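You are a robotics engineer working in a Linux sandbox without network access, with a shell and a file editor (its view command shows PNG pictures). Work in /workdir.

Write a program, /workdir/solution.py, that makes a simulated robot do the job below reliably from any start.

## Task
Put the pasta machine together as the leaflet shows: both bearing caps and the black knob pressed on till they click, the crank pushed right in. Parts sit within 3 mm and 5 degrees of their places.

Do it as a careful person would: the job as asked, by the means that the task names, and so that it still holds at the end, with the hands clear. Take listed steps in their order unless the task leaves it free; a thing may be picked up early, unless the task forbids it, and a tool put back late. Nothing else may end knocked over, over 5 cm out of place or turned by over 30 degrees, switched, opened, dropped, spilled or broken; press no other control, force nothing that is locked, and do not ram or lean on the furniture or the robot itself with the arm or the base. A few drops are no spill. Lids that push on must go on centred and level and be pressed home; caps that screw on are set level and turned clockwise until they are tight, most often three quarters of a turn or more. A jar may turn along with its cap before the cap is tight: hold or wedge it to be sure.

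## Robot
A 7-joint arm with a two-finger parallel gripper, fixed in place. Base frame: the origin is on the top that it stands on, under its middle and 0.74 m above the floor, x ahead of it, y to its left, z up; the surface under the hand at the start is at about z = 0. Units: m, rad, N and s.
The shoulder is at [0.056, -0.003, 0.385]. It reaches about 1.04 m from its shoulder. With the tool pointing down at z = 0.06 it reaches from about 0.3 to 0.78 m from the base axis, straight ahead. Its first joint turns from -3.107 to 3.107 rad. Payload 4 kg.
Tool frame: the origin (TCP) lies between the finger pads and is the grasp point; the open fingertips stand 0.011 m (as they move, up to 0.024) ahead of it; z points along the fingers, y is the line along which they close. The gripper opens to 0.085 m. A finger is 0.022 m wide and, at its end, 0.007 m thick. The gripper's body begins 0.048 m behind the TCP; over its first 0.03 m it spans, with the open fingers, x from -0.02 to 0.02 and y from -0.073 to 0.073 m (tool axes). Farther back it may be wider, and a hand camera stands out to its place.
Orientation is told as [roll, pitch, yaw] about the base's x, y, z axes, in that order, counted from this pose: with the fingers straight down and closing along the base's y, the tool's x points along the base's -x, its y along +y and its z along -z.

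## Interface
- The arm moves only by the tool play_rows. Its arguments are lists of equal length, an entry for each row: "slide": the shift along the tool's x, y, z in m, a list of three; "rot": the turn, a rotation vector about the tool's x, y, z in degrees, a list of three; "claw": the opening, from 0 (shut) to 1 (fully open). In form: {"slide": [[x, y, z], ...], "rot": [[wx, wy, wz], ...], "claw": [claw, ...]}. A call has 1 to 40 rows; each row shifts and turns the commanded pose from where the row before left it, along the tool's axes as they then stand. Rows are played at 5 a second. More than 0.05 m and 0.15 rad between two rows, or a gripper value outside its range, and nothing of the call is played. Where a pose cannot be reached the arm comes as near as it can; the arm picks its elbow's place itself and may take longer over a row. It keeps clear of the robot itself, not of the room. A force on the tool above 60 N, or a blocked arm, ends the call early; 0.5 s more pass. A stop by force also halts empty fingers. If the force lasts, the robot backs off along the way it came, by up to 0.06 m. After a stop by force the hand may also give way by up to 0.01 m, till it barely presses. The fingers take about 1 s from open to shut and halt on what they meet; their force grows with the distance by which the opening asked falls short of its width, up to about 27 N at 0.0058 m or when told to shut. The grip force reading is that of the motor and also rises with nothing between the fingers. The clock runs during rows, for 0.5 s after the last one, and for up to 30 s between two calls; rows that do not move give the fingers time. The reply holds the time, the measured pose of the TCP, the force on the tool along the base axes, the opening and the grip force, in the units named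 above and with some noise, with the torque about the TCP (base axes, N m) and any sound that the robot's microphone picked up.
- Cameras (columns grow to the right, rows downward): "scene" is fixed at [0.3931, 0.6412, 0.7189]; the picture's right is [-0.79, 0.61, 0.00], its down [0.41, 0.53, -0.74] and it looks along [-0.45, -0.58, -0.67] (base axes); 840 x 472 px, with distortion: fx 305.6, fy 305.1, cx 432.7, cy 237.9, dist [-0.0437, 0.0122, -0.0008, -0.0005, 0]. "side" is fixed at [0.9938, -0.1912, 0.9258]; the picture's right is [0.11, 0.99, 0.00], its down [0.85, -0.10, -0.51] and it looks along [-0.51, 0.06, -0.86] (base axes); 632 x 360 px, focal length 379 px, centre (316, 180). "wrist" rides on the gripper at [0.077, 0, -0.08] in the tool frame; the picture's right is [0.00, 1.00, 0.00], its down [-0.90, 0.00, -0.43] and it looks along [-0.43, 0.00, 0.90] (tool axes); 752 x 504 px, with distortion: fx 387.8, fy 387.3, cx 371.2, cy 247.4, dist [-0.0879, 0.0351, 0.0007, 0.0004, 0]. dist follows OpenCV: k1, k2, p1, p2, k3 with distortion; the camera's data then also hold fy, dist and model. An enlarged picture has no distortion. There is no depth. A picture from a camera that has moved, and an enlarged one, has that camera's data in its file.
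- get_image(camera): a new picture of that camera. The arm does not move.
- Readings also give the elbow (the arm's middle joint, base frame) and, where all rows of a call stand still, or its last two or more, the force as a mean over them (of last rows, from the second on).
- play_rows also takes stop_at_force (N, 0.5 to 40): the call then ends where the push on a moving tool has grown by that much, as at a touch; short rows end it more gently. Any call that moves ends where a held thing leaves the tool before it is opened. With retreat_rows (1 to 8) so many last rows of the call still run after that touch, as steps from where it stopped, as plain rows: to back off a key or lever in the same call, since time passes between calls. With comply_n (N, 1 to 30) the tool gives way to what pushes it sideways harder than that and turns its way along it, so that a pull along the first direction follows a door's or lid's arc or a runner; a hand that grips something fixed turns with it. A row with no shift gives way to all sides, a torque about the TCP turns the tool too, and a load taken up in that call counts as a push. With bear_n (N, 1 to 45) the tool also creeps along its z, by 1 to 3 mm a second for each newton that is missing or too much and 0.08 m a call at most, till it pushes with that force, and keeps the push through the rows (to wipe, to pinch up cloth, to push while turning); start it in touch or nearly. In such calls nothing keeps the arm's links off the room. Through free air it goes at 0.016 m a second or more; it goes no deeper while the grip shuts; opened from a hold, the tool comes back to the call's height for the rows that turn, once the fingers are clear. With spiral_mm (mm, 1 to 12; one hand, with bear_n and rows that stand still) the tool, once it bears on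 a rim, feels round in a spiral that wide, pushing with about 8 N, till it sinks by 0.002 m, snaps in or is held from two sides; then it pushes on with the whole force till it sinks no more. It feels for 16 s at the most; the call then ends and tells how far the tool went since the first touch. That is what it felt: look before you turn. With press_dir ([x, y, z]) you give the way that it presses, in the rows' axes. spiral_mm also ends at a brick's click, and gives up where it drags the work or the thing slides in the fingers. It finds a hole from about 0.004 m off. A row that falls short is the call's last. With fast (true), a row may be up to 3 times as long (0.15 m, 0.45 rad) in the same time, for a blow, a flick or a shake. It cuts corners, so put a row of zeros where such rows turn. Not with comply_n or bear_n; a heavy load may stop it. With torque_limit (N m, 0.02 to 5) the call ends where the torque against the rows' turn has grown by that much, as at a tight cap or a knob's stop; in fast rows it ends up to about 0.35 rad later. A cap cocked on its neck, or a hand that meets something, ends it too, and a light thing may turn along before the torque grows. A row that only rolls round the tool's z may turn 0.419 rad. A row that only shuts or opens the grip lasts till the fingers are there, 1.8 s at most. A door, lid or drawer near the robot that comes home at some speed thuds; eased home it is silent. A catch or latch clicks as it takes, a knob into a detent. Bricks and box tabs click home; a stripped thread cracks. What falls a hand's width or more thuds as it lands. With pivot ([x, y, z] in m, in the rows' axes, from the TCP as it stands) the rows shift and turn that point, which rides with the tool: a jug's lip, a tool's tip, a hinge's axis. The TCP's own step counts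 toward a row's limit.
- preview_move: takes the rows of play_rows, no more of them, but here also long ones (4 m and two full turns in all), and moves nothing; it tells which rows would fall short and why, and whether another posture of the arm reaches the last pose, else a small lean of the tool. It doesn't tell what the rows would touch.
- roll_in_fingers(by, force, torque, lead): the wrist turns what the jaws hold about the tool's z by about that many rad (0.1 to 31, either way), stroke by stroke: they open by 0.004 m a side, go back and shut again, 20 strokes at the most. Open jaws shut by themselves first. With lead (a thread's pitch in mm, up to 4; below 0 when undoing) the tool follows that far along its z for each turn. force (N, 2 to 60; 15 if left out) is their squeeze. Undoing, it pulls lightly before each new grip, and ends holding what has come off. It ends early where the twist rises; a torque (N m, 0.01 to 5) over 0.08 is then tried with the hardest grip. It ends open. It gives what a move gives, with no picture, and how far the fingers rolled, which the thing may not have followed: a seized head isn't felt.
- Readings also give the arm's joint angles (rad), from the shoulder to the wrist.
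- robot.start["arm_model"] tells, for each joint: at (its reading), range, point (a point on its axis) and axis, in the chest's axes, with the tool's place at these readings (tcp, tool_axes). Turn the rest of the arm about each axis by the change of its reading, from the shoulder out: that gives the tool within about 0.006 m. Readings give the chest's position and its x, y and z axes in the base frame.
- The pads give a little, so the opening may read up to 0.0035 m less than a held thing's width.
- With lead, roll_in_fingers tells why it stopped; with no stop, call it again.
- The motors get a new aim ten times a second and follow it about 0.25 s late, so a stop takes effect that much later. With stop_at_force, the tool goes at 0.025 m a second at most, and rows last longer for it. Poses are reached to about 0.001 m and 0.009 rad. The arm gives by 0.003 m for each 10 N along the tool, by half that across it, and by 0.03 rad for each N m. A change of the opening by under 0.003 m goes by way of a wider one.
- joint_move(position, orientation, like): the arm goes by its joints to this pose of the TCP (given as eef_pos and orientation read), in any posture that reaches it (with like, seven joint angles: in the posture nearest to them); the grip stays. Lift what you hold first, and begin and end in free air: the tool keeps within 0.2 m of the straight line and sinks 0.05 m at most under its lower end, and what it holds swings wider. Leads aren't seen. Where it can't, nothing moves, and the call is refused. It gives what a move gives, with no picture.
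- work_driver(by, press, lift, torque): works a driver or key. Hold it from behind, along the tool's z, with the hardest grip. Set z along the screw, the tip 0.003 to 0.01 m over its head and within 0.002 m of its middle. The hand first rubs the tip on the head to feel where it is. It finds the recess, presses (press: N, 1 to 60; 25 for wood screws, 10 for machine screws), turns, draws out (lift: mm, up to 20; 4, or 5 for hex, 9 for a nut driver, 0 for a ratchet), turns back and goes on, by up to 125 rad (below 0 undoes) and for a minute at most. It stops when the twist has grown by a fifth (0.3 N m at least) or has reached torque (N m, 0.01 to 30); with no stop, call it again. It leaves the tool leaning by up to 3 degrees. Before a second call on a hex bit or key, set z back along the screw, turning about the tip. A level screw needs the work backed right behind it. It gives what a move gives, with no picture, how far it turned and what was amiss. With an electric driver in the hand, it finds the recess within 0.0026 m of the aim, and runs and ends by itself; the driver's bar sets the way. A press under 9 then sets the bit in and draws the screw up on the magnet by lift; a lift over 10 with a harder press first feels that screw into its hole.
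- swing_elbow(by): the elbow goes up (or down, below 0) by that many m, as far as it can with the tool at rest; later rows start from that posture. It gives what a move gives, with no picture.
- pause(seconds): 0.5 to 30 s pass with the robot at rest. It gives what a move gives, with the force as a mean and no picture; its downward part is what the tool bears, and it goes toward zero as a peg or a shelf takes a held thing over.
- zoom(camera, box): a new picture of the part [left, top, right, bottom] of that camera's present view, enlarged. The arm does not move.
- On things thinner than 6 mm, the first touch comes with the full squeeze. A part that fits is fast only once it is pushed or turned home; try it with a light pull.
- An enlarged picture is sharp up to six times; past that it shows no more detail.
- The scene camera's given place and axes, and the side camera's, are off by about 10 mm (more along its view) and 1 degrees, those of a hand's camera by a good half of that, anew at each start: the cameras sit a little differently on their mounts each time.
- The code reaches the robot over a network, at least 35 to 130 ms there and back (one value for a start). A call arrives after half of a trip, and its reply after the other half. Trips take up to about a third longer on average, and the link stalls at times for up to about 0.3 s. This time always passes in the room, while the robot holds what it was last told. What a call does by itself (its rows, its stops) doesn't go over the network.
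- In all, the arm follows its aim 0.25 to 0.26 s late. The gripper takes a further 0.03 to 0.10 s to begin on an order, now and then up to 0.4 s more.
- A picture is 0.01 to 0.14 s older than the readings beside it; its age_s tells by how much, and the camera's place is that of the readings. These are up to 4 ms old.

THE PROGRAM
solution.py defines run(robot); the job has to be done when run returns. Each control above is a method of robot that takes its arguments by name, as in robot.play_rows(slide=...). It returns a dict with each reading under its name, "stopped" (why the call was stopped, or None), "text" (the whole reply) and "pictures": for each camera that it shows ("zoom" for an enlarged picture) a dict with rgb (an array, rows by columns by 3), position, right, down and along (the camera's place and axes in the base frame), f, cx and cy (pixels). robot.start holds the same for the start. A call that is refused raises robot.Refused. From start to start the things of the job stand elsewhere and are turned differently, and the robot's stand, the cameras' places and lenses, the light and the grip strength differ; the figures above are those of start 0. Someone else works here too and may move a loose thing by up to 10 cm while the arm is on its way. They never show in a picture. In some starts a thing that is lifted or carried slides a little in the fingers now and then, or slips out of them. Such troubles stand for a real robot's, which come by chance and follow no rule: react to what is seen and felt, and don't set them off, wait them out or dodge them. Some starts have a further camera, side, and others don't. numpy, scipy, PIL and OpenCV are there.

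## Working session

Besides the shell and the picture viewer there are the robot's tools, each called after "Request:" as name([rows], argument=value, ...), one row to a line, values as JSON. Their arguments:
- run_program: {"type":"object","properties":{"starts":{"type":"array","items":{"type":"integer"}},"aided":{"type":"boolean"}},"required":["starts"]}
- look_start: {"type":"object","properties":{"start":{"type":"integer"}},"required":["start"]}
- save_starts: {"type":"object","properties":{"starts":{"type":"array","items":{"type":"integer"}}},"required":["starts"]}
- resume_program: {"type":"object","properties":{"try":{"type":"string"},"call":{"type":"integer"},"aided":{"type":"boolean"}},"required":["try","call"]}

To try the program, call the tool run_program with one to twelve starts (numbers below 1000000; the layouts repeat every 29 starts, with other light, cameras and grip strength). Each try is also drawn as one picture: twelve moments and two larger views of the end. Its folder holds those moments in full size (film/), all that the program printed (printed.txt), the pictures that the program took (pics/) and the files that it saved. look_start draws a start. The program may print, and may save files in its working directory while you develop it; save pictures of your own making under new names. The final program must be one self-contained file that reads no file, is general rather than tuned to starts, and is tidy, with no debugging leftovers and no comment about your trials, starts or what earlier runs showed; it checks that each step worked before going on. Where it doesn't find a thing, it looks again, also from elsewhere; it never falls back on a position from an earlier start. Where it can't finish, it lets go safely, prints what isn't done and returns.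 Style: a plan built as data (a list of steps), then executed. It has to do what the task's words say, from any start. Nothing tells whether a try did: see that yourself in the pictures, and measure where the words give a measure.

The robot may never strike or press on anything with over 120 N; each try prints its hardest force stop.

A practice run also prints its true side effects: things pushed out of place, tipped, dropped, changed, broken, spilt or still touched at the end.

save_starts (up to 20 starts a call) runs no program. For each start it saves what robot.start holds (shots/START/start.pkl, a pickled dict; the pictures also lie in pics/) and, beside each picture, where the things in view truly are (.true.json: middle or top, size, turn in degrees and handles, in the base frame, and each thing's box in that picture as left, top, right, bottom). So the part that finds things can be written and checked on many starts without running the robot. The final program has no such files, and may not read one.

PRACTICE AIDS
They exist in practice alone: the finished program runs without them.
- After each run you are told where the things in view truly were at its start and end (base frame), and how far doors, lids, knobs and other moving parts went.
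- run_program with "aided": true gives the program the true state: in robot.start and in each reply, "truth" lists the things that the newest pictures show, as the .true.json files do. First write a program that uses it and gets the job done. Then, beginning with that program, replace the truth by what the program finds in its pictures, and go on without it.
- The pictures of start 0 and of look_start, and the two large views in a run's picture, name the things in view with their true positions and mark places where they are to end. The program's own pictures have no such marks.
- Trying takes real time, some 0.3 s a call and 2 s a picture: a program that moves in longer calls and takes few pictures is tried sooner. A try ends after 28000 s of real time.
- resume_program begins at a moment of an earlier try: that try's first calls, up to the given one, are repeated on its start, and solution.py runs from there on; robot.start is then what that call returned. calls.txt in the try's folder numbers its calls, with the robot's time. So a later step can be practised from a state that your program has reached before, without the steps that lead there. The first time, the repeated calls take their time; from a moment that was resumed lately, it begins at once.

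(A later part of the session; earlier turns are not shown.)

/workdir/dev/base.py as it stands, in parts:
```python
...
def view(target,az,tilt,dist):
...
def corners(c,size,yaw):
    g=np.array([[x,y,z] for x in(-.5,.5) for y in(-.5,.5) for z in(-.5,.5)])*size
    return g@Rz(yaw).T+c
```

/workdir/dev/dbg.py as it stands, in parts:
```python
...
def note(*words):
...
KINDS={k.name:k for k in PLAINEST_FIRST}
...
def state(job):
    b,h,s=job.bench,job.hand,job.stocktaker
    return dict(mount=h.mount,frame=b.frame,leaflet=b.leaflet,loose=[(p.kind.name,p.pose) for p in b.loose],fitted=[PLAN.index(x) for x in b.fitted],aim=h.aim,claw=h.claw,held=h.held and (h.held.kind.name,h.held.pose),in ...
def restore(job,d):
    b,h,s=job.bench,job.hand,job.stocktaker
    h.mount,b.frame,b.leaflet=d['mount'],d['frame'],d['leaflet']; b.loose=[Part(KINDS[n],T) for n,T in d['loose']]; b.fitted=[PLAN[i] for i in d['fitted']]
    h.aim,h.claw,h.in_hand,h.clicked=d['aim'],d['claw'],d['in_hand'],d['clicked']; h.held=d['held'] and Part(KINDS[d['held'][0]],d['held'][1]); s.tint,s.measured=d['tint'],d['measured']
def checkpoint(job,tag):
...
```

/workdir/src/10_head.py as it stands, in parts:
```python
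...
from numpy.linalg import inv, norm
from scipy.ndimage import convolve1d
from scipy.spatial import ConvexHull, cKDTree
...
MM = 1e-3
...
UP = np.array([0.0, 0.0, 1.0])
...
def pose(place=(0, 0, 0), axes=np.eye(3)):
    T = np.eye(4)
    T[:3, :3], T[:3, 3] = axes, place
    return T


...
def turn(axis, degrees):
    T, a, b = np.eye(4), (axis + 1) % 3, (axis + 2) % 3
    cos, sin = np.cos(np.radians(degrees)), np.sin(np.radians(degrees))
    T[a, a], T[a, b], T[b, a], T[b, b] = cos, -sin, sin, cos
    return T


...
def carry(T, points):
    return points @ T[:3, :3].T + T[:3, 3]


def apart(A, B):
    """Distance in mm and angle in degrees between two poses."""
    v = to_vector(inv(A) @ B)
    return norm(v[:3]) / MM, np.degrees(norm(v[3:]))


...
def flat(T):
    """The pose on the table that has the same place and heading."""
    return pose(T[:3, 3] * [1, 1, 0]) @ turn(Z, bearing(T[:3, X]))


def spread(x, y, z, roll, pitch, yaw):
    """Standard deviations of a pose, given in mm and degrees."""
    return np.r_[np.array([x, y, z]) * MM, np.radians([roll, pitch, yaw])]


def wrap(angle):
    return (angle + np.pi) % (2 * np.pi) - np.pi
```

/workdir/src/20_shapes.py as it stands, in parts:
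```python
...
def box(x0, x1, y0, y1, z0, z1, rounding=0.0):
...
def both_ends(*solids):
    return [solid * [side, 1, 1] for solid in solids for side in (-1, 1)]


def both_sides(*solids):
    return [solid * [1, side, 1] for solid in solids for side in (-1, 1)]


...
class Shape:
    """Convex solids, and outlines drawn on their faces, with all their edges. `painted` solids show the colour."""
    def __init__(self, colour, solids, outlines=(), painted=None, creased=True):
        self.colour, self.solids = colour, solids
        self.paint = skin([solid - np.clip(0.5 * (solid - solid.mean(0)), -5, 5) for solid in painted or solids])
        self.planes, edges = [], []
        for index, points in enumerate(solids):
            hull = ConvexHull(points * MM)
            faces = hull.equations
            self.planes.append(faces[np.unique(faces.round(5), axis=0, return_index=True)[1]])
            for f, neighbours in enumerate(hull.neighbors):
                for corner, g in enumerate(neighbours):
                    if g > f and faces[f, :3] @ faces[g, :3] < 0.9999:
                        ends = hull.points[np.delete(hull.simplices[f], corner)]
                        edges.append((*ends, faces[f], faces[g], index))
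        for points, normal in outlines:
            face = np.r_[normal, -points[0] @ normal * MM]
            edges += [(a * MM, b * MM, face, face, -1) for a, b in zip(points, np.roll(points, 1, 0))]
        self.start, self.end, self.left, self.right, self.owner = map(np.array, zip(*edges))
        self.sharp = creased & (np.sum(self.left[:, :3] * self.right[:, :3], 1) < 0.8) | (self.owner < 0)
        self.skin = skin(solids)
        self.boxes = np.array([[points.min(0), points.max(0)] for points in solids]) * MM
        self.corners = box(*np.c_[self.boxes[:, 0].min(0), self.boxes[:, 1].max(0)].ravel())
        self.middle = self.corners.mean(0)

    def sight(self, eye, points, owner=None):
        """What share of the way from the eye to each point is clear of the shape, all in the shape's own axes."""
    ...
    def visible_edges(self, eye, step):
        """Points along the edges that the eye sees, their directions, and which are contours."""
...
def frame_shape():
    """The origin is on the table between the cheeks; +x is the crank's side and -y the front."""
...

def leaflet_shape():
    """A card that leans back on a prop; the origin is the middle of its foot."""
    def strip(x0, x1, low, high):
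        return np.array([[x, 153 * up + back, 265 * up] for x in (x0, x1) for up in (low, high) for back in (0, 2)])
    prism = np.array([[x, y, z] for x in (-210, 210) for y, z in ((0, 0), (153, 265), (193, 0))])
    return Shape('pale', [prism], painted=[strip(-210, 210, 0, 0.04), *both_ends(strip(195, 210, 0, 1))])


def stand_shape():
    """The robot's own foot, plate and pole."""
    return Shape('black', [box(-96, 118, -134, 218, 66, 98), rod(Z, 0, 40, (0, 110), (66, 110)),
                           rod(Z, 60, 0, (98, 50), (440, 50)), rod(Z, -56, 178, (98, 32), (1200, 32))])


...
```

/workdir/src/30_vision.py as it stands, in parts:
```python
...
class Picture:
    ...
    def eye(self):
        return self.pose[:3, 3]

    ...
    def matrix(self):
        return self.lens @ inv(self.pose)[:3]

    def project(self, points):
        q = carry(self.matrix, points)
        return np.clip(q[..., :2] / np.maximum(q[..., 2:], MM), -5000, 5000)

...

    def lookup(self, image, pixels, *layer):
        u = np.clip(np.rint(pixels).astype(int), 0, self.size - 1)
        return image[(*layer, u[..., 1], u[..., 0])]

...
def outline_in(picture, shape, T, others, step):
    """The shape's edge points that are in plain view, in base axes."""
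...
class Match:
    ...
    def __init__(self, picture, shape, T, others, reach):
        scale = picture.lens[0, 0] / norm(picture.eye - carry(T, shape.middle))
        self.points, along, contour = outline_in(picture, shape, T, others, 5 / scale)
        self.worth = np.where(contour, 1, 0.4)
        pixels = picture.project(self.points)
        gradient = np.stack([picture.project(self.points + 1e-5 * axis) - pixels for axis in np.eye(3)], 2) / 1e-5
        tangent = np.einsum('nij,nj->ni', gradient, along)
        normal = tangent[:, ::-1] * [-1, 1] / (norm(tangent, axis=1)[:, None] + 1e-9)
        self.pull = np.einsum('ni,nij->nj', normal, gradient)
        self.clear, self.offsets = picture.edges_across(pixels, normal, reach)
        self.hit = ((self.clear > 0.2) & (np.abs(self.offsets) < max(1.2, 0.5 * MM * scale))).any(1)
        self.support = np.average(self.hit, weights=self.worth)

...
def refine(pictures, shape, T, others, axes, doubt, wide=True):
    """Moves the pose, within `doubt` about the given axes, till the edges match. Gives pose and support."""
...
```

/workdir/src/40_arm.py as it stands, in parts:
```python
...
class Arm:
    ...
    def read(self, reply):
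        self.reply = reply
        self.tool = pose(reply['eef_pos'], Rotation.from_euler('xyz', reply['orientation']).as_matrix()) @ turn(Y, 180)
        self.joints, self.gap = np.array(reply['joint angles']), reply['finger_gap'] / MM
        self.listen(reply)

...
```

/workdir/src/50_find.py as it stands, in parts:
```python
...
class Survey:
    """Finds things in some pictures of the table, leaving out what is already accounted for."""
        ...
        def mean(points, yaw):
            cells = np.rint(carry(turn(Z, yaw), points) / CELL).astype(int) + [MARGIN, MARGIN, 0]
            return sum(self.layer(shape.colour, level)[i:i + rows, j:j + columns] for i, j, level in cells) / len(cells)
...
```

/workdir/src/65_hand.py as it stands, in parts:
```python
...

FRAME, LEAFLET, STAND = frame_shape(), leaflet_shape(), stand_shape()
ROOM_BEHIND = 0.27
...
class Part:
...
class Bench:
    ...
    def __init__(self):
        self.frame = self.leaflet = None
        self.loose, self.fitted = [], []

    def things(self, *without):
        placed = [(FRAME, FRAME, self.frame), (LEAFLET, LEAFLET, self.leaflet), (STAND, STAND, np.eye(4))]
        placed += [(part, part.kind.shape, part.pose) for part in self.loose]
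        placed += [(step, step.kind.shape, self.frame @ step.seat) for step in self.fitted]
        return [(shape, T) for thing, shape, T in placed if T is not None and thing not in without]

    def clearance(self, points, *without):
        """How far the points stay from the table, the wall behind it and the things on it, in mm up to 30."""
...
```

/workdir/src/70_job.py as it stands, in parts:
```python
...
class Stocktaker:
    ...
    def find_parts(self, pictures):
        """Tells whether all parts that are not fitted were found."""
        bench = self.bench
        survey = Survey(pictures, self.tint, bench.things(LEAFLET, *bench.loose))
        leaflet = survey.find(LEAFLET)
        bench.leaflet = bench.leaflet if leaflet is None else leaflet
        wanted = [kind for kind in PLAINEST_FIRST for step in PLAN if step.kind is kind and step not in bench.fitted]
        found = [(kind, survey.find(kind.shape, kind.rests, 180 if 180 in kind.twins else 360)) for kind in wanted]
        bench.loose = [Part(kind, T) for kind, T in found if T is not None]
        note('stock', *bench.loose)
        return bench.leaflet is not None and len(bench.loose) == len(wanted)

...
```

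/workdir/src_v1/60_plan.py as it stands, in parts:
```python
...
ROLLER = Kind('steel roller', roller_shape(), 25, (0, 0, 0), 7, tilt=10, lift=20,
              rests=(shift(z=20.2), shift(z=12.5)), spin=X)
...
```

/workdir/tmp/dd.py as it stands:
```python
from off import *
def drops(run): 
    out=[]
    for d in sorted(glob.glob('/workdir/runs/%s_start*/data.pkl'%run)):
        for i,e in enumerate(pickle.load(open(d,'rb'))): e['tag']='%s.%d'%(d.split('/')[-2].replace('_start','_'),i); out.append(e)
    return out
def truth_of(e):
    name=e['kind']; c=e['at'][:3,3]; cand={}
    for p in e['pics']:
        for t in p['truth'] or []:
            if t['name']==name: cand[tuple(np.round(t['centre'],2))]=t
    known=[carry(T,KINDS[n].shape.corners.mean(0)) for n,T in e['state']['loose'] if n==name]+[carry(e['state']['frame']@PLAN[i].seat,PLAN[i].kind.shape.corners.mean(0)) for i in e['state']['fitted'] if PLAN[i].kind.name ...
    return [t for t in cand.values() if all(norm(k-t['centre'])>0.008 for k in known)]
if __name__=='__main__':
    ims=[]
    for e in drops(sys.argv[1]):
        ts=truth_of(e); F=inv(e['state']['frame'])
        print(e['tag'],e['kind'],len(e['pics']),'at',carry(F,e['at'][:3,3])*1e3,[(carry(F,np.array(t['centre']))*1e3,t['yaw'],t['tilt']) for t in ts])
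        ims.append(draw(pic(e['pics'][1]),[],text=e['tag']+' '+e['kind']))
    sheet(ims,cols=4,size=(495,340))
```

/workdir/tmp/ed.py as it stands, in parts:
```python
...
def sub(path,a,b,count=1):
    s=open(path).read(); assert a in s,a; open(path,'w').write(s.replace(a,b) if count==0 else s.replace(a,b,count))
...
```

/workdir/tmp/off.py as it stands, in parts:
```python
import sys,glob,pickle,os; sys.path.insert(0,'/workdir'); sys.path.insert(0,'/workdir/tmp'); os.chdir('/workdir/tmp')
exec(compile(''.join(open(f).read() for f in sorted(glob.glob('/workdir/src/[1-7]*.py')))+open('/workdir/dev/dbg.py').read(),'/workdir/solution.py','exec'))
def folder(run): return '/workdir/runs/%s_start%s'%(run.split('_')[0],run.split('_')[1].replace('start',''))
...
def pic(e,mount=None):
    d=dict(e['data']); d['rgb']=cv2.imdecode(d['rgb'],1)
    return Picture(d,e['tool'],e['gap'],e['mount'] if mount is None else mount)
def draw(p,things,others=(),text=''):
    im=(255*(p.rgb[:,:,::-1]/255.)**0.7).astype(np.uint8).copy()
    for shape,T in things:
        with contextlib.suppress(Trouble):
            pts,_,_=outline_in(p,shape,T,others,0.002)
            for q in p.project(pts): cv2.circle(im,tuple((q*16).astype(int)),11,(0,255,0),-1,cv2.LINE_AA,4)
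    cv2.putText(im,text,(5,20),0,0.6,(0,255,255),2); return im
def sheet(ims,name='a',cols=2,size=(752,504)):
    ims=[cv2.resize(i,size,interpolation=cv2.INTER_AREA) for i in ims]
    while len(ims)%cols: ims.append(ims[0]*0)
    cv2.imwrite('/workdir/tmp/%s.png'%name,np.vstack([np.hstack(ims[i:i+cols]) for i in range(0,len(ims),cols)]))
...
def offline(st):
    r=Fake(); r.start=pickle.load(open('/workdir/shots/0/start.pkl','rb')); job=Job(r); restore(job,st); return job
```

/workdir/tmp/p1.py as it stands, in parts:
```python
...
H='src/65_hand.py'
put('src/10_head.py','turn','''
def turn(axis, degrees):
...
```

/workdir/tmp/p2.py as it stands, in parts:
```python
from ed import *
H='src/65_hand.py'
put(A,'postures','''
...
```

View /workdir/tmp/a.png

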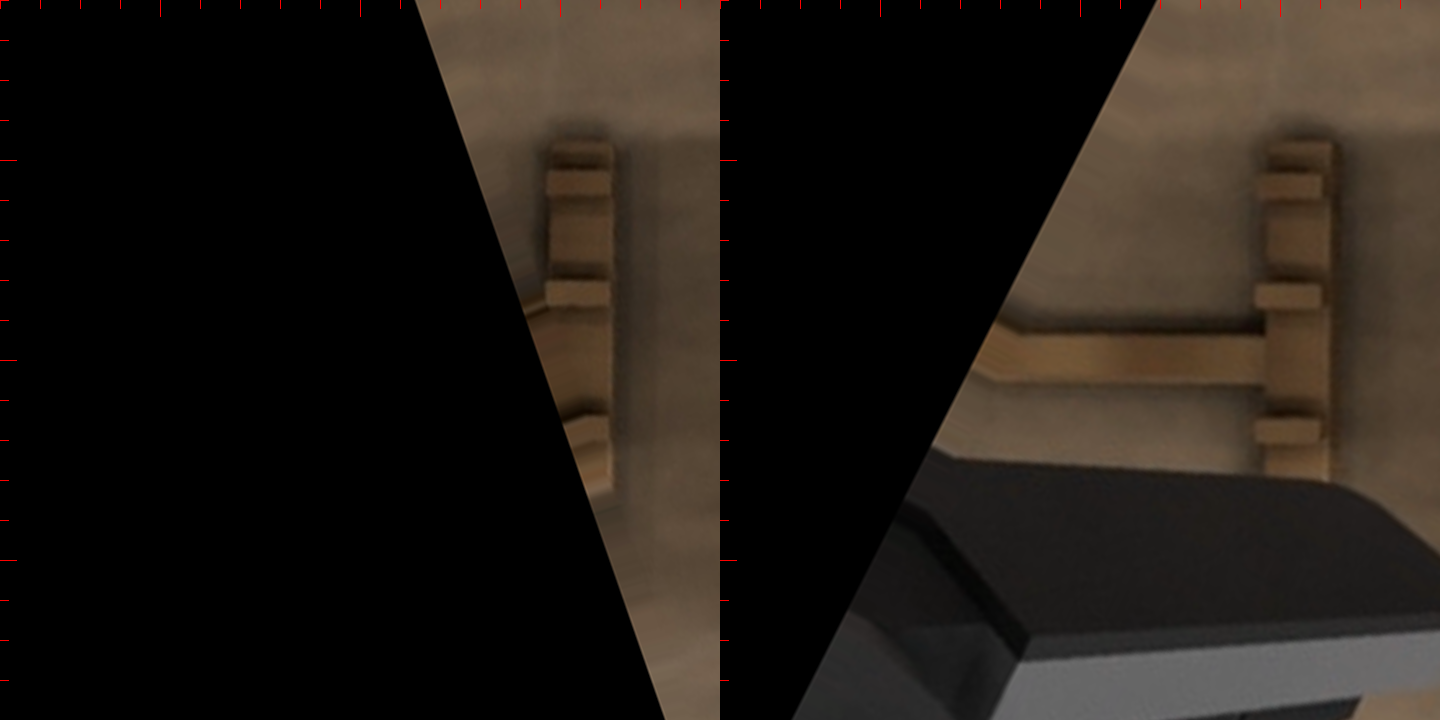

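```bash
cd /workdir && cat > src/55_hunt.py <<'E'


# ---------------------------------------------------------------- finding a part that lies anyhow

VIEWPOINTS = directions(200)
FACES_DOWN = Rotation.from_euler('xy', [(0, 0), (0, 0), (90, 0), (-90, 0), (180, 0), (0, 90), (0, -90)], degrees=True)
ANYHOW = spread(2.5, 2.5, 2.5, 8, 2.5, 2.5)
SLANTS = 8


@functools.cache
def sketches(shape, count=48):
    """For each viewpoint, points on the edges that show from there, and the edges' directions."""
    table = []
    for direction in VIEWPOINTS:
        points, along, contour = shape.visible_edges(shape.middle + 0.3 * direction, MM)
        worth = np.cumsum(np.where(contour, 1, 0.4) * norm(np.cross(along, direction), axis=1))
        picked = np.searchsorted(worth, (np.arange(count) + 0.5) / count * worth[-1])
        table.append([points[picked] - shape.middle, along[picked]])
    return np.float32(table)


class Clues:
    """What one picture shows of a colour, and of edges, that the known things do not account for."""

    def __init__(self, picture, mask, known):
        self.picture, self.matrix = picture, np.float32(picture.matrix)
        depth, on_thing = picture.depth(known)
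        self.depth = np.where(picture.free > 0, depth + 6 * MM, 0)
        widespread = cv2.blur(np.maximum(mask, 0), (141, 141))
        self.colour = cv2.GaussianBlur(np.minimum(mask, np.where(on_thing, 0, 1 - 1.2 * widespread)), (0, 0), 2)

        edges = cv2.Canny(np.uint8(picture.tones), 16, 36, L2gradient=True) * picture.free
        for shape, T in known:
            with contextlib.suppress(Trouble):
                others = [other for other in known if other[1] is not T]
                for pixel in picture.project(outline_in(picture, shape, T, others, 1.5 * MM)[0]):
                    cv2.circle(edges, np.rint(pixel).astype(int), 2, 0, -1)
        rise = cv2.Sobel(picture.tones, -1, 1, 0) + 1j * cv2.Sobel(picture.tones, -1, 0, 1)
        slant = np.angle(-gaussian_filter((rise ** 2).sum(2), 1.5))
        self.edges = np.zeros((SLANTS, *edges.shape), np.float16)
        for k in range(SLANTS):
            alike = (edges > 0) & (np.abs(wrap(slant - 2 * np.pi * k / SLANTS)) < 0.6)
            nearness = 1 / (1 + (cv2.distanceTransform(np.uint8(~alike), cv2.DIST_L2, 3) / 3.5) ** 2)
            self.edges[k] = nearness - 0.7 * cv2.blur(nearness, (61, 61))

    def locate(self, points):
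        """The pixels of projected points, and which of the points are in plain view."""
        pixels = points[..., :2] / np.maximum(points[..., 2:], MM)
        u, v = np.moveaxis(np.clip(pixels + 0.5, 0, np.float32(self.picture.size - 1)).astype(np.int32), -1, 0)
        return u, v, points[..., 2] < self.depth[v, u]

    def colour_at(self, points):
        u, v, seen = self.locate(carry(self.matrix, points))
        return self.colour[v, u] * seen

    def outline(self, shape, turns, middles):
        """How well the edges match the shape at each of these poses."""
        towards = np.einsum('ni,nij->nj', np.float32(self.picture.eye) - middles, turns)
        sketch = sketches(shape)[(towards @ np.float32(VIEWPOINTS).T).argmax(1)]
        points, along = np.moveaxis(sketch @ np.swapaxes(self.matrix[:, :3] @ turns, 1, 2)[:, None], 1, 0)
        u, v, seen = self.locate(points + carry(self.matrix, middles)[:, None])
        slant = np.arctan2(along[..., 1] - np.float32(v) * along[..., 2], along[..., 0] - np.float32(u) * along[..., 2])
        return np.mean(self.edges[np.rint(slant * (SLANTS / np.pi)).astype(int) % SLANTS, v, u] * seen, 1, np.float32)


class Hunt(Survey):
    """Finds a part at any tilt and height near a place, by trying many poses and improving the best."""

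    def guesses(self, shape, centre):
        clues = [Clues(picture, self.masks[picture][shape.colour], self.known) for picture in self.pictures]
        random = np.random.default_rng()
        paint = np.float32(random.permutation(shape.paint)[:16] - shape.middle)
        hull = np.float32(shape.hull - shape.middle)

        def lowest(turns):
            return (turns[:, Z] @ hull.T).min(1)

        def colour(turns, middles):
            points = paint @ np.swapaxes(turns, 1, 2) + middles[:, None]
            return np.mean([clue.colour_at(points).mean(1) for clue in clues], 0)

        def merit(turns, middles):
            sunk = np.maximum(0, -middles[:, Z] - lowest(turns)) / (20 * MM)
            return 0.4 * colour(turns, middles) + np.mean([clue.outline(shape, turns, middles) for clue in clues], 0) - sunk

        def jolts(count, size):
            return np.float32(Rotation.from_rotvec(random.normal(size=(count, 3)) * size).as_matrix())

        def best(count, *arrays):
            order = np.argsort(-arrays[0])[:count]
            return [array[order] for array in arrays]

        places = np.float32(centre * [1, 1, 0] + random.uniform([-0.25, -0.25, 0], [0.25, 0.25, 0.2], (300_000, 3)))
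        chance = np.exp(5 * np.mean([clue.colour_at(places) for clue in clues], 0) - places[:, Z] / 0.1)
        batches, count = [], 20_000
        for _ in range(15):
            turns = (jolts(count, random.exponential(0.25, (count, 1))) @ jolts(count, 9 * UP)
                     @ np.float32(FACES_DOWN.as_matrix())[random.integers(len(FACES_DOWN), size=count)])
            middles = random.choice(places, count, p=chance / chance.sum())
            middles -= np.einsum('nij,nj->ni', turns, random.choice(paint, count))
            middles[:, Z] = np.maximum(middles[:, Z], -lowest(turns))
            _, turns, middles = best(count // 2, colour(turns, middles), turns, middles)
            batches.append(best(300, merit(turns, middles), turns, middles))
        merits, turns, middles = map(np.concatenate, zip(*batches))

        slender = np.float32(np.clip(0.03 / norm(np.ptp(hull, axis=0) * (1 - np.eye(3)), axis=1), 0, 1))
        for count, size in zip(np.geomspace(4500, 200, 90).astype(int), np.geomspace(8 * MM, 1.5 * MM, 90)):
            merits, turns, middles = best(count, merits, turns, middles)
            sizes = np.float32(random.exponential(size, (count, 1)))
            new_turns = turns @ jolts(count, slender * sizes / 0.025)
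            new_middles = middles + sizes * np.float32(random.normal(size=(count, 3)))
            new_merits = merit(new_turns, new_middles)
            better = new_merits > merits
            merits[better], turns[better], middles[better] = new_merits[better], new_turns[better], new_middles[better]
        return [(m, pose(middle, Rotation.from_matrix(R).as_matrix()) @ pose(-shape.middle)) for m, R, middle in zip(*best(200, merits, turns, middles))]
E
cat > tmp/p3.py <<'E'
from ed import *
H='src/65_hand.py'
sub('src/10_head.py','def wrap(angle):','''def directions(count):
    """Unit vectors spread evenly over all directions."""
    z, around = 1 - (2 * np.arange(count) + 1) / count, np.arange(count) * np.pi * (3 - 5 ** 0.5)
    return np.c_[np.sqrt(1 - z * z)[:, None] * np.c_[np.cos(around), np.sin(around)], z]


def wrap(angle):''')
sub('src/10_head.py','import convolve1d','import convolve1d, gaussian_filter')
sub(S,"        self.middle = self.corners.mean(0)\n","        self.middle = self.corners.mean(0)\n        self.hull = np.vstack(solids)[ConvexHull(np.vstack(solids)).vertices] * MM\n")
sub(S,"def leaflet_shape():",'''def roller_rest_shape():
    posts = both_sides(box(47, 63, 13.5, 19.5, 7.6, 13.3), box(47, 63, 40.5, 46.5, 7.6, 13.3))
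    return Shape('wood', [box(-47, 47, -6, 6, 0, 7.6), *both_ends(box(47, 63, -55, 55, 0, 7.6), *posts)])


def leaflet_shape():''')
sub(V,"    def lookup(self, image",'''    def depth(self, things):
        """For each pixel, how far ahead of the camera the table or one of the things is; and where it is a thing."""
        u, v = np.meshgrid(*(np.arange(1.5, size, 4) for size in self.size))
        rays = np.c_[u.ravel(), v.ravel(), np.ones(u.size)] @ inv(self.matrix[:, :3]).T
        table = self.eye[Z] / np.maximum(-rays[:, Z], self.eye[Z])
        nearest = np.min([shape.sight(carry(inv(T), self.eye), carry(inv(T), self.eye + rays)) for shape, T in things], 0)
        table, nearest = (cv2.resize(np.float32(a).reshape(u.shape), self.size, interpolation=cv2.INTER_NEAREST)
                          for a in (table, nearest))
        return np.minimum(table, nearest), nearest < table

    def lookup(self, image''')
sub(H,"FRAME, LEAFLET, STAND = frame_shape(), leaflet_shape(), stand_shape()","FRAME, LEAFLET, ROLLER_REST, STAND = frame_shape(), leaflet_shape(), roller_rest_shape(), stand_shape()")
sub(H,"self.frame = self.leaflet = None","self.frame = self.leaflet = self.roller_rest = None")
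sub(H,"placed = [(FRAME, FRAME, self.frame), (LEAFLET, LEAFLET, self.leaflet), (STAND, STAND, np.eye(4))]","placed = [(shape, shape, T) for shape, T in ((FRAME, self.frame), (LEAFLET, self.leaflet),\n                                                     (ROLLER_REST, self.roller_rest), (STAND, np.eye(4)))]")
sub(J,"        note('stock', *bench.loose)\n",'''        rollers = [part.pose for part in bench.loose if part.kind is ROLLER]
        if len(rollers) == 2 and abs(apart(*rollers)[0] - 60) < 5:
            bench.roller_rest = flat(pose(np.mean(rollers, 0)[:3, 3], rollers[0][:3, :3]))
        note('stock', *bench.loose)
''')
sub('dev/dbg.py',"leaflet=b.leaflet,","leaflet=b.leaflet,rest=b.roller_rest,")
sub('dev/dbg.py',"    h.aim,h.claw,h.in_hand,h.clicked=","    b.roller_rest=d.get('rest')\n    h.aim,h.claw,h.in_hand,h.clicked=")
E
cd tmp; python3 p3.py; cat > ht.py <<'E'
from dd import *
import time
def setup(e):
    job=offline(e['state'])
    if job.bench.roller_rest is None:
        for p in e['pics']:
            for t in p['truth']:
                if t['name']=='roller rest': job.bench.roller_rest=pose([*t['centre'][:2],0])@turn(Z,t['yaw'])
    return job
if __name__=='__main__':
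  ims=[]; prev=[]
  for e in drops('024'):
    if len(sys.argv)>1 and e['tag'][4:] not in sys.argv[1:]: continue
    job=setup(e); pics=[pic(p) for p in e['pics']]; kind=KINDS[e['kind']]
    t=time.time(); h=Hunt(pics,job.stocktaker.tint,job.bench.things()); G=h.guesses(kind.shape,e['at'][:3,3])
    ts=truth_of(e); 
    def err(T): return min(norm(carry(T,kind.shape.middle)-t['centre'])/MM for t in ts)
    print(e['tag'],e['kind'],'%.0fs'%(time.time()-t),[t['tilt'] for t in ts],[('%.2f'%m,'%.0f'%err(T),'%.0f'%np.degrees(np.arccos(T[2,2]))) for m,T in G[:200:40]],flush=True)
    ims.append(draw(pics[1],[(kind.shape,G[0][1])],text=e['tag']))
  sheet(ims,cols=4,size=(495,340))
E
python3 ht.py 2>&1 | tail -30
```

```text
024_0.0 crumb tray 10s [9] [('0.57', '1', '167'), ('0.52', '5', '11'), ('0.49', '10', '149'), ('0.42', '10', '135'), ('0.38', '12', '14')]
024_0.1 scraper 12s [49] [('0.31', '28', '58'), ('0.24', '68', '90'), ('0.23', '163', '28'), ('0.22', '236', '44'), ('0.21', '58', '135')]
024_0.2 scraper 11s [85, 49] [('0.43', '5', '41'), ('0.27', '44', '5'), ('0.25', '46', '178'), ('0.23', '32', '6'), ('0.22', '161', '52')]
024_1.0 scraper 11s [98] [('0.38', '8', '84'), ('0.30', '19', '28'), ('0.28', '24', '170'), ('0.26', '89', '90'), ('0.25', '29', '50')]
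024_1.1 steel roller 11s [90] [('0.69', '4', '162'), ('0.64', '2', '153'), ('0.62', '8', '173'), ('0.61', '9', '86'), ('0.60', '8', '170')]
024_1.2 steel roller 10s [122, 90] [('0.47', '5', '125'), ('0.45', '2', '45'), ('0.44', '5', '14'), ('0.43', '15', '26'), ('0.42', '25', '53')]
024_2.0 steel roller 10s [104] [('0.31', '4', '80'), ('0.19', '93', '8'), ('0.18', '275', '10'), ('0.17', '275', '108'), ('0.17', '29', '90')]
024_2.1 bearing cap 12s [90] [('0.28', '796', '22'), ('0.15', '829', '75'), ('0.14', '814', '81'), ('0.14', '815', '103'), ('0.13', '813', '102')]
024_2.2 bearing cap 10s [0, 90] [('0.99', '3', '5'), ('0.96', '5', '6'), ('0.94', '3', '7'), ('0.93', '6', '4'), ('0.92', '5', '10')]
024_3.0 bearing cap 10s [90] [('0.24', '926', '4'), ('0.15', '956', '7'), ('0.14', '958', '10'), ('0.13', '961', '19'), ('0.12', '950', '26')]
024_3.1 hopper 11s [23] [('0.64', '3', '23'), ('0.49', '6', '176'), ('0.44', '8', '174'), ('0.38', '14', '2'), ('0.35', '10', '84')]
024_3.2 hopper lid 11s [180] [('0.90', '1', '177'), ('0.82', '8', '173'), ('0.77', '11', '169'), ('0.75', '9', '161'), ('0.73', '7', '5')]
024_4.0 hopper 11s [79] [('0.57', '2', '77'), ('0.34', '14', '80'), ('0.28', '9', '89'), ('0.25', '29', '84'), ('0.24', '26', '24')]
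024_4.1 hopper lid 12s [7] [('0.56', '2', '9'), ('0.22', '44', '42'), ('0.17', '48', '52'), ('0.15', '68', '65'), ('0.13', '42', '74')]
024_4.2 noodle attachment 12s [159] [('0.81', '3', '15'), ('0.73', '5', '8'), ('0.64', '7', '9'), ('0.57', '8', '4'), ('0.53', '25', '173')]
024_5.0 noodle attachment 13s [106] [('0.62', '6', '4'), ('0.33', '45', '169'), ('0.26', '116', '88'), ('0.23', '116', '90'), ('0.20', '136', '116')]
024_5.1 crank 11s [88] [('0.54', '6', '22'), ('0.24', '157', '77'), ('0.23', '171', '87'), ('0.22', '164', '81'), ('0.21', '174', '87')]
```

```bash
cd /workdir && python3 - <<'E'
s=open('src/55_hunt.py').read()
s=s[:s.index('class Hunt(Survey):')]
s=s.replace("ANYHOW = spread(2.5, 2.5, 2.5, 8, 2.5, 2.5)\n","TURNS_OVER = Rotation.concatenate([Rotation.create_group('O'), Rotation.from_rotvec(np.outer([1, 3, 5, 7], [np.pi / 4, 0, 0]))])\nANYHOW = spread(2.5, 2.5, 2.5, 5, 2.5, 2.5)\n")
s+='''class Swarm:
    """Many trial poses of a shape, as turns and places of its middle, which move to where the clues are."""

    def __init__(self, shape, clues):
        self.shape, self.clues, self.random = shape, clues, np.random.default_rng()
        self.paint = np.float32(self.random.permutation(shape.paint)[:16] - shape.middle)
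        self.hull = np.float32(shape.hull - shape.middle)
        self.turns = self.middles = self.merits = None

    def lowest(self, turns):
        return (turns[:, Z] @ self.hull.T).min(1)

    def colour(self, turns, middles):
        points = self.paint @ np.swapaxes(turns, 1, 2) + middles[:, None]
        return np.mean([clue.colour_at(points).mean(1) for clue in self.clues], 0)

    def merit(self, turns, middles):
        sunk = np.maximum(0, -middles[:, Z] - self.lowest(turns)) / (20 * MM)
        outline = np.mean([clue.outline(self.shape, turns, middles) for clue in self.clues], 0)
        return outline + 0.4 * self.colour(turns, middles) - sunk

    def jolts(self, count, size):
        return np.float32(Rotation.from_rotvec(self.random.normal(size=(count, 3)) * size).as_matrix())

    def scatter(self, centre, batches=15, count=20_000):
        """Starts from the best of many poses round the centre, most of them about level and where the colour shows."""
        random, kept = self.random, []
        places = np.float32(centre * [1, 1, 0] + random.uniform([-0.25, -0.25, 0], [0.25, 0.25, 0.2], (batches * count, 3)))
        chance = np.exp(5 * np.mean([clue.colour_at(places) for clue in self.clues], 0) - places[:, Z] / 0.1)
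        for _ in range(batches):
            turns = (self.jolts(count, random.exponential(0.25, (count, 1))) @ self.jolts(count, 9 * UP)
                     @ random.choice(np.float32(FACES_DOWN.as_matrix()), count))
            middles = random.choice(places, count, p=chance / chance.sum())
            middles -= np.einsum('nij,nj->ni', turns, random.choice(self.paint, count))
            middles[:, Z] = np.maximum(middles[:, Z], -self.lowest(turns))
            likely = np.argsort(-self.colour(turns, middles))[:count // 2]
            likely = likely[np.argsort(-self.merit(turns[likely], middles[likely]))[:300]]
            kept.append((turns[likely], middles[likely]))
        self.turns, self.middles = map(np.concatenate, zip(*kept))

    def turn_over(self, poses, copies=6):
        """Starts from these poses, each turned over in all ways."""
        self.turns = np.float32([T[:3, :3] @ R for T in poses for R in TURNS_OVER.as_matrix()] * copies)
        self.middles = np.float32([carry(T, self.shape.middle) for T in poses for _ in TURNS_OVER.as_matrix()] * copies)

    def climb(self, survivors, rounds=90):
        """Jolts each pose again and again and keeps what fits better, while the worst poses drop out."""
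        slender = np.float32(np.minimum(0.03 / norm(np.ptp(self.hull, axis=0) * (1 - np.eye(3)), axis=1), 1))
        merits, turns, middles = self.merit(self.turns, self.middles), self.turns, self.middles
        for count, size in zip(np.geomspace(len(merits), survivors, rounds).astype(int), np.geomspace(8 * MM, MM, rounds)):
            order = np.argsort(-merits)[:count]
            merits, turns, middles = merits[order], turns[order], middles[order]
            sizes = np.float32(self.random.exponential(size, (count, 1)))
            new_turns = turns @ self.jolts(count, slender * sizes / 0.025)
            strides = np.float32(self.random.normal(size=(count, 3)) * slender / slender.min()) ** 1
            new_middles = middles + sizes * np.einsum('nij,nj->ni', turns, strides * np.float32(slender.min() / slender) ** 0.5)
            new_merits = self.merit(new_turns, new_middles)
            better = new_merits > merits
            merits[better], turns[better], middles[better] = new_merits[better], new_turns[better], new_middles[better]
        self.merits, self.turns, self.middles = merits, turns, middles

    def leaders(self, count, distance):
        """The best poses, no two of which put the shape within this distance of the same place."""
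        found, outlines = [], []
        for i in np.argsort(-self.merits):
            T = pose(self.middles[i], Rotation.from_matrix(self.turns[i]).as_matrix()) @ pose(-self.shape.middle)
            points = carry(T, self.shape.hull)
            if all(other.query(points)[0].max() > distance for other in outlines):
                found.append(T)
                outlines.append(cKDTree(carry(T, np.vstack([self.shape.hull, self.shape.skin]))))
                if len(found) == count or self.merits[i] < 0.6 * self.merits.max():
                    break
        return found
'''
open('src/55_hunt.py','w').write(s)
E
cd tmp; cat > ht.py <<'E'
from dd import *
import time
def setup(e):
    job=offline(e['state'])
    if job.bench.roller_rest is None:
        for p in e['pics']:
            for t in p['truth']:
                if t['name']=='roller rest': job.bench.roller_rest=pose([*t['centre'][:2],0])@turn(Z,t['yaw'])
    return job
if __name__=='__main__':
  ims=[]; prev=[]; last=None
  for e in drops('024'):
    if len(sys.argv)>1 and e['tag'][4] not in sys.argv[1]: continue
    if e['tag'][:5]!=last: prev=[]; last=e['tag'][:5]
    job=setup(e); pics=[pic(p) for p in e['pics']]; kind=KINDS[e['kind']]; shape=kind.shape; job.bench.loose+=prev
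    t=time.time(); h=Survey(pics,job.stocktaker.tint,job.bench.things())
    sw=Swarm(shape,[Clues(p,h.masks[p][shape.colour],h.known) for p in pics]); sw.scatter(e['at'][:3,3]); sw.climb(300)
    L=sw.leaders(4,0.02); sw.turn_over(L); sw.climb(len(sw.turns)//3); L=sw.leaders(8,0.005); t1=time.time()
    ts=truth_of(e); out=[]
    def err(T): return min(norm(carry(T,kind.shape.middle)-t['centre'])/MM for t in ts)
    for T in L:
        with contextlib.suppress(Trouble):
            m0=sw.merit(np.float32(T[None,:3,:3]),np.float32(carry(T,shape.middle)[None]))[0]
            ps=[]
            for p in pics:
                with contextlib.suppress(Trouble):
                    if len(outline_in(p,shape,T,h.known,4*MM)[0])>20: ps.append(p)
            if not ps: continue
            ax=T@pose(shape.middle)
            T,s=refine(ps,shape,T,h.known,ax,ANYHOW,wide=False); T,s=refine(ps,shape,T,h.known,T@pose(shape.middle),ANYHOW,wide=False)
            m1=sw.merit(np.float32(T[None,:3,:3]),np.float32(carry(T,shape.middle)[None]))[0]
            out.append((s+m1/2,s,m0,m1,len(ps),job.bench.clearance(carry(T,shape.skin)),T))
    out.sort(key=lambda o:-o[0])
    print(e['tag'],e['kind'],'%.0f+%.0fs'%(t1-t,time.time()-t1),[t['tilt'] for t in ts],' | '.join('s%.2f m%.2f>%.2f n%d c%.0f e%.0f t%.0f'%(*o[1:6],err(o[-1]),np.degrees(np.arccos(o[-1][2,2]))) for o in out[:3]),flush=True)
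    if out: 
        ims.append(draw(pics[1],[(kind.shape,out[0][-1])],text=e['tag']))
        if err(out[0][-1])<30: prev.append(Part(kind,out[0][-1]))
  sheet(ims,cols=4,size=(495,340))
E
export OMP_NUM_THREADS=1 OPENBLAS_NUM_THREADS=1; (python3 ht.py 012 > h0.txt 2>&1 &  python3 ht.py 345 > h1.txt 2>&1; wait); cat h0.txt h1.txt
```

```text
024_0.0 crumb tray 12+1s [9] s0.85 m0.57>0.58 n5 c1 e1 t169 | s0.84 m0.55>0.54 n5 c-3 e8 t2 | s0.84 m0.54>0.52 n5 c0 e5 t178
024_0.1 scraper 13+1s [49] s0.58 m0.34>0.35 n5 c-4 e9 t47 | s0.59 m0.35>0.33 n5 c-1 e12 t46 | s0.58 m0.35>0.34 n5 c-1 e13 t47
024_0.2 scraper 13+1s [85, 49] s0.86 m0.53>0.55 n5 c1 e1 t85 | s0.85 m0.54>0.55 n5 c1 e1 t85 | s0.85 m0.48>0.55 n5 c1 e1 t85
024_1.0 scraper 13+1s [98] s0.76 m0.45>0.47 n5 c1 e0 t97 | s0.75 m0.46>0.47 n5 c1 e0 t97 | s0.68 m0.41>0.41 n5 c-5 e12 t158
024_1.1 steel roller 13+1s [90] s0.98 m0.68>0.71 n5 c1 e1 t179 | s0.99 m0.71>0.70 n5 c0 e1 t171 | s0.97 m0.62>0.68 n5 c0 e1 t5
024_1.2 steel roller 14+1s [122, 90] s0.90 m0.28>0.32 n5 c-10 e1 t146 | s0.68 m0.29>0.28 n5 c-10 e5 t49 | s0.49 m0.27>0.27 n5 c-10 e7 t157
024_2.0 steel roller 14+1s [104] s0.94 m0.39>0.42 n5 c-0 e1 t43 | s0.94 m0.32>0.40 n5 c-0 e1 t92 | s0.95 m0.29>0.38 n5 c-0 e1 t71
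024_2.1 bearing cap 12+1s [90] s0.80 m0.32>0.09 n5 c-7 e789 t18 | s0.63 m0.28>0.26 n5 c-7 e793 t138 | s0.61 m0.28>0.25 n5 c-7 e792 t149
024_2.2 bearing cap 11+1s [0, 90] s0.98 m1.02>1.00 n5 c5 e1 t1 | s0.74 m0.82>0.76 n5 c-1 e2 t137 | s0.72 m0.83>0.78 n5 c-2 e4 t30
024_3.0 bearing cap 12+1s [90] s0.73 m0.23>0.21 n4 c-7 e918 t3 | s0.53 m0.22>0.18 n4 c-18 e960 t28 | s0.56 m0.16>0.12 n4 c-18 e953 t72
024_3.1 hopper 13+2s [23] s0.82 m0.76>0.76 n5 c2 e1 t24 | s0.82 m0.63>0.76 n5 c2 e1 t24 | s0.82 m0.66>0.76 n5 c2 e1 t24
024_3.2 hopper lid 12+1s [180] s0.92 m0.88>0.91 n5 c7 e1 t179 | s0.92 m0.82>0.91 n5 c7 e1 t179 | s0.92 m0.91>0.91 n5 c7 e1 t179
024_4.0 hopper 13+1s [79] s0.89 m0.46>0.59 n5 c-0 e0 t79 | s0.89 m0.58>0.59 n5 c-0 e0 t79 | s0.89 m0.46>0.59 n5 c-0 e0 t79
024_4.1 hopper lid 13+1s [7] s0.90 m0.50>0.70 n5 c0 e1 t7 | s0.90 m0.43>0.70 n5 c0 e1 t7 | s0.90 m0.61>0.70 n5 c0 e1 t7
024_4.2 noodle attachment 15+2s [159] s0.66 m0.66>0.78 n5 c-5 e3 t20 | s0.62 m0.66>0.78 n5 c-5 e3 t19 | s0.59 m0.81>0.79 n5 c-4 e4 t13
024_5.0 noodle attachment 13+2s [106] s0.46 m0.49>0.58 n5 c2 e6 t14 | s0.43 m0.60>0.58 n5 c8 e12 t3 | s0.43 m0.59>0.54 n5 c8 e11 t4
024_5.1 crank 13+1s [88] s0.75 m0.54>0.55 n5 c-0 e2 t5 | s0.75 m0.53>0.51 n5 c-1 e2 t6 | s0.62 m0.47>0.45 n5 c5 e12 t24
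```

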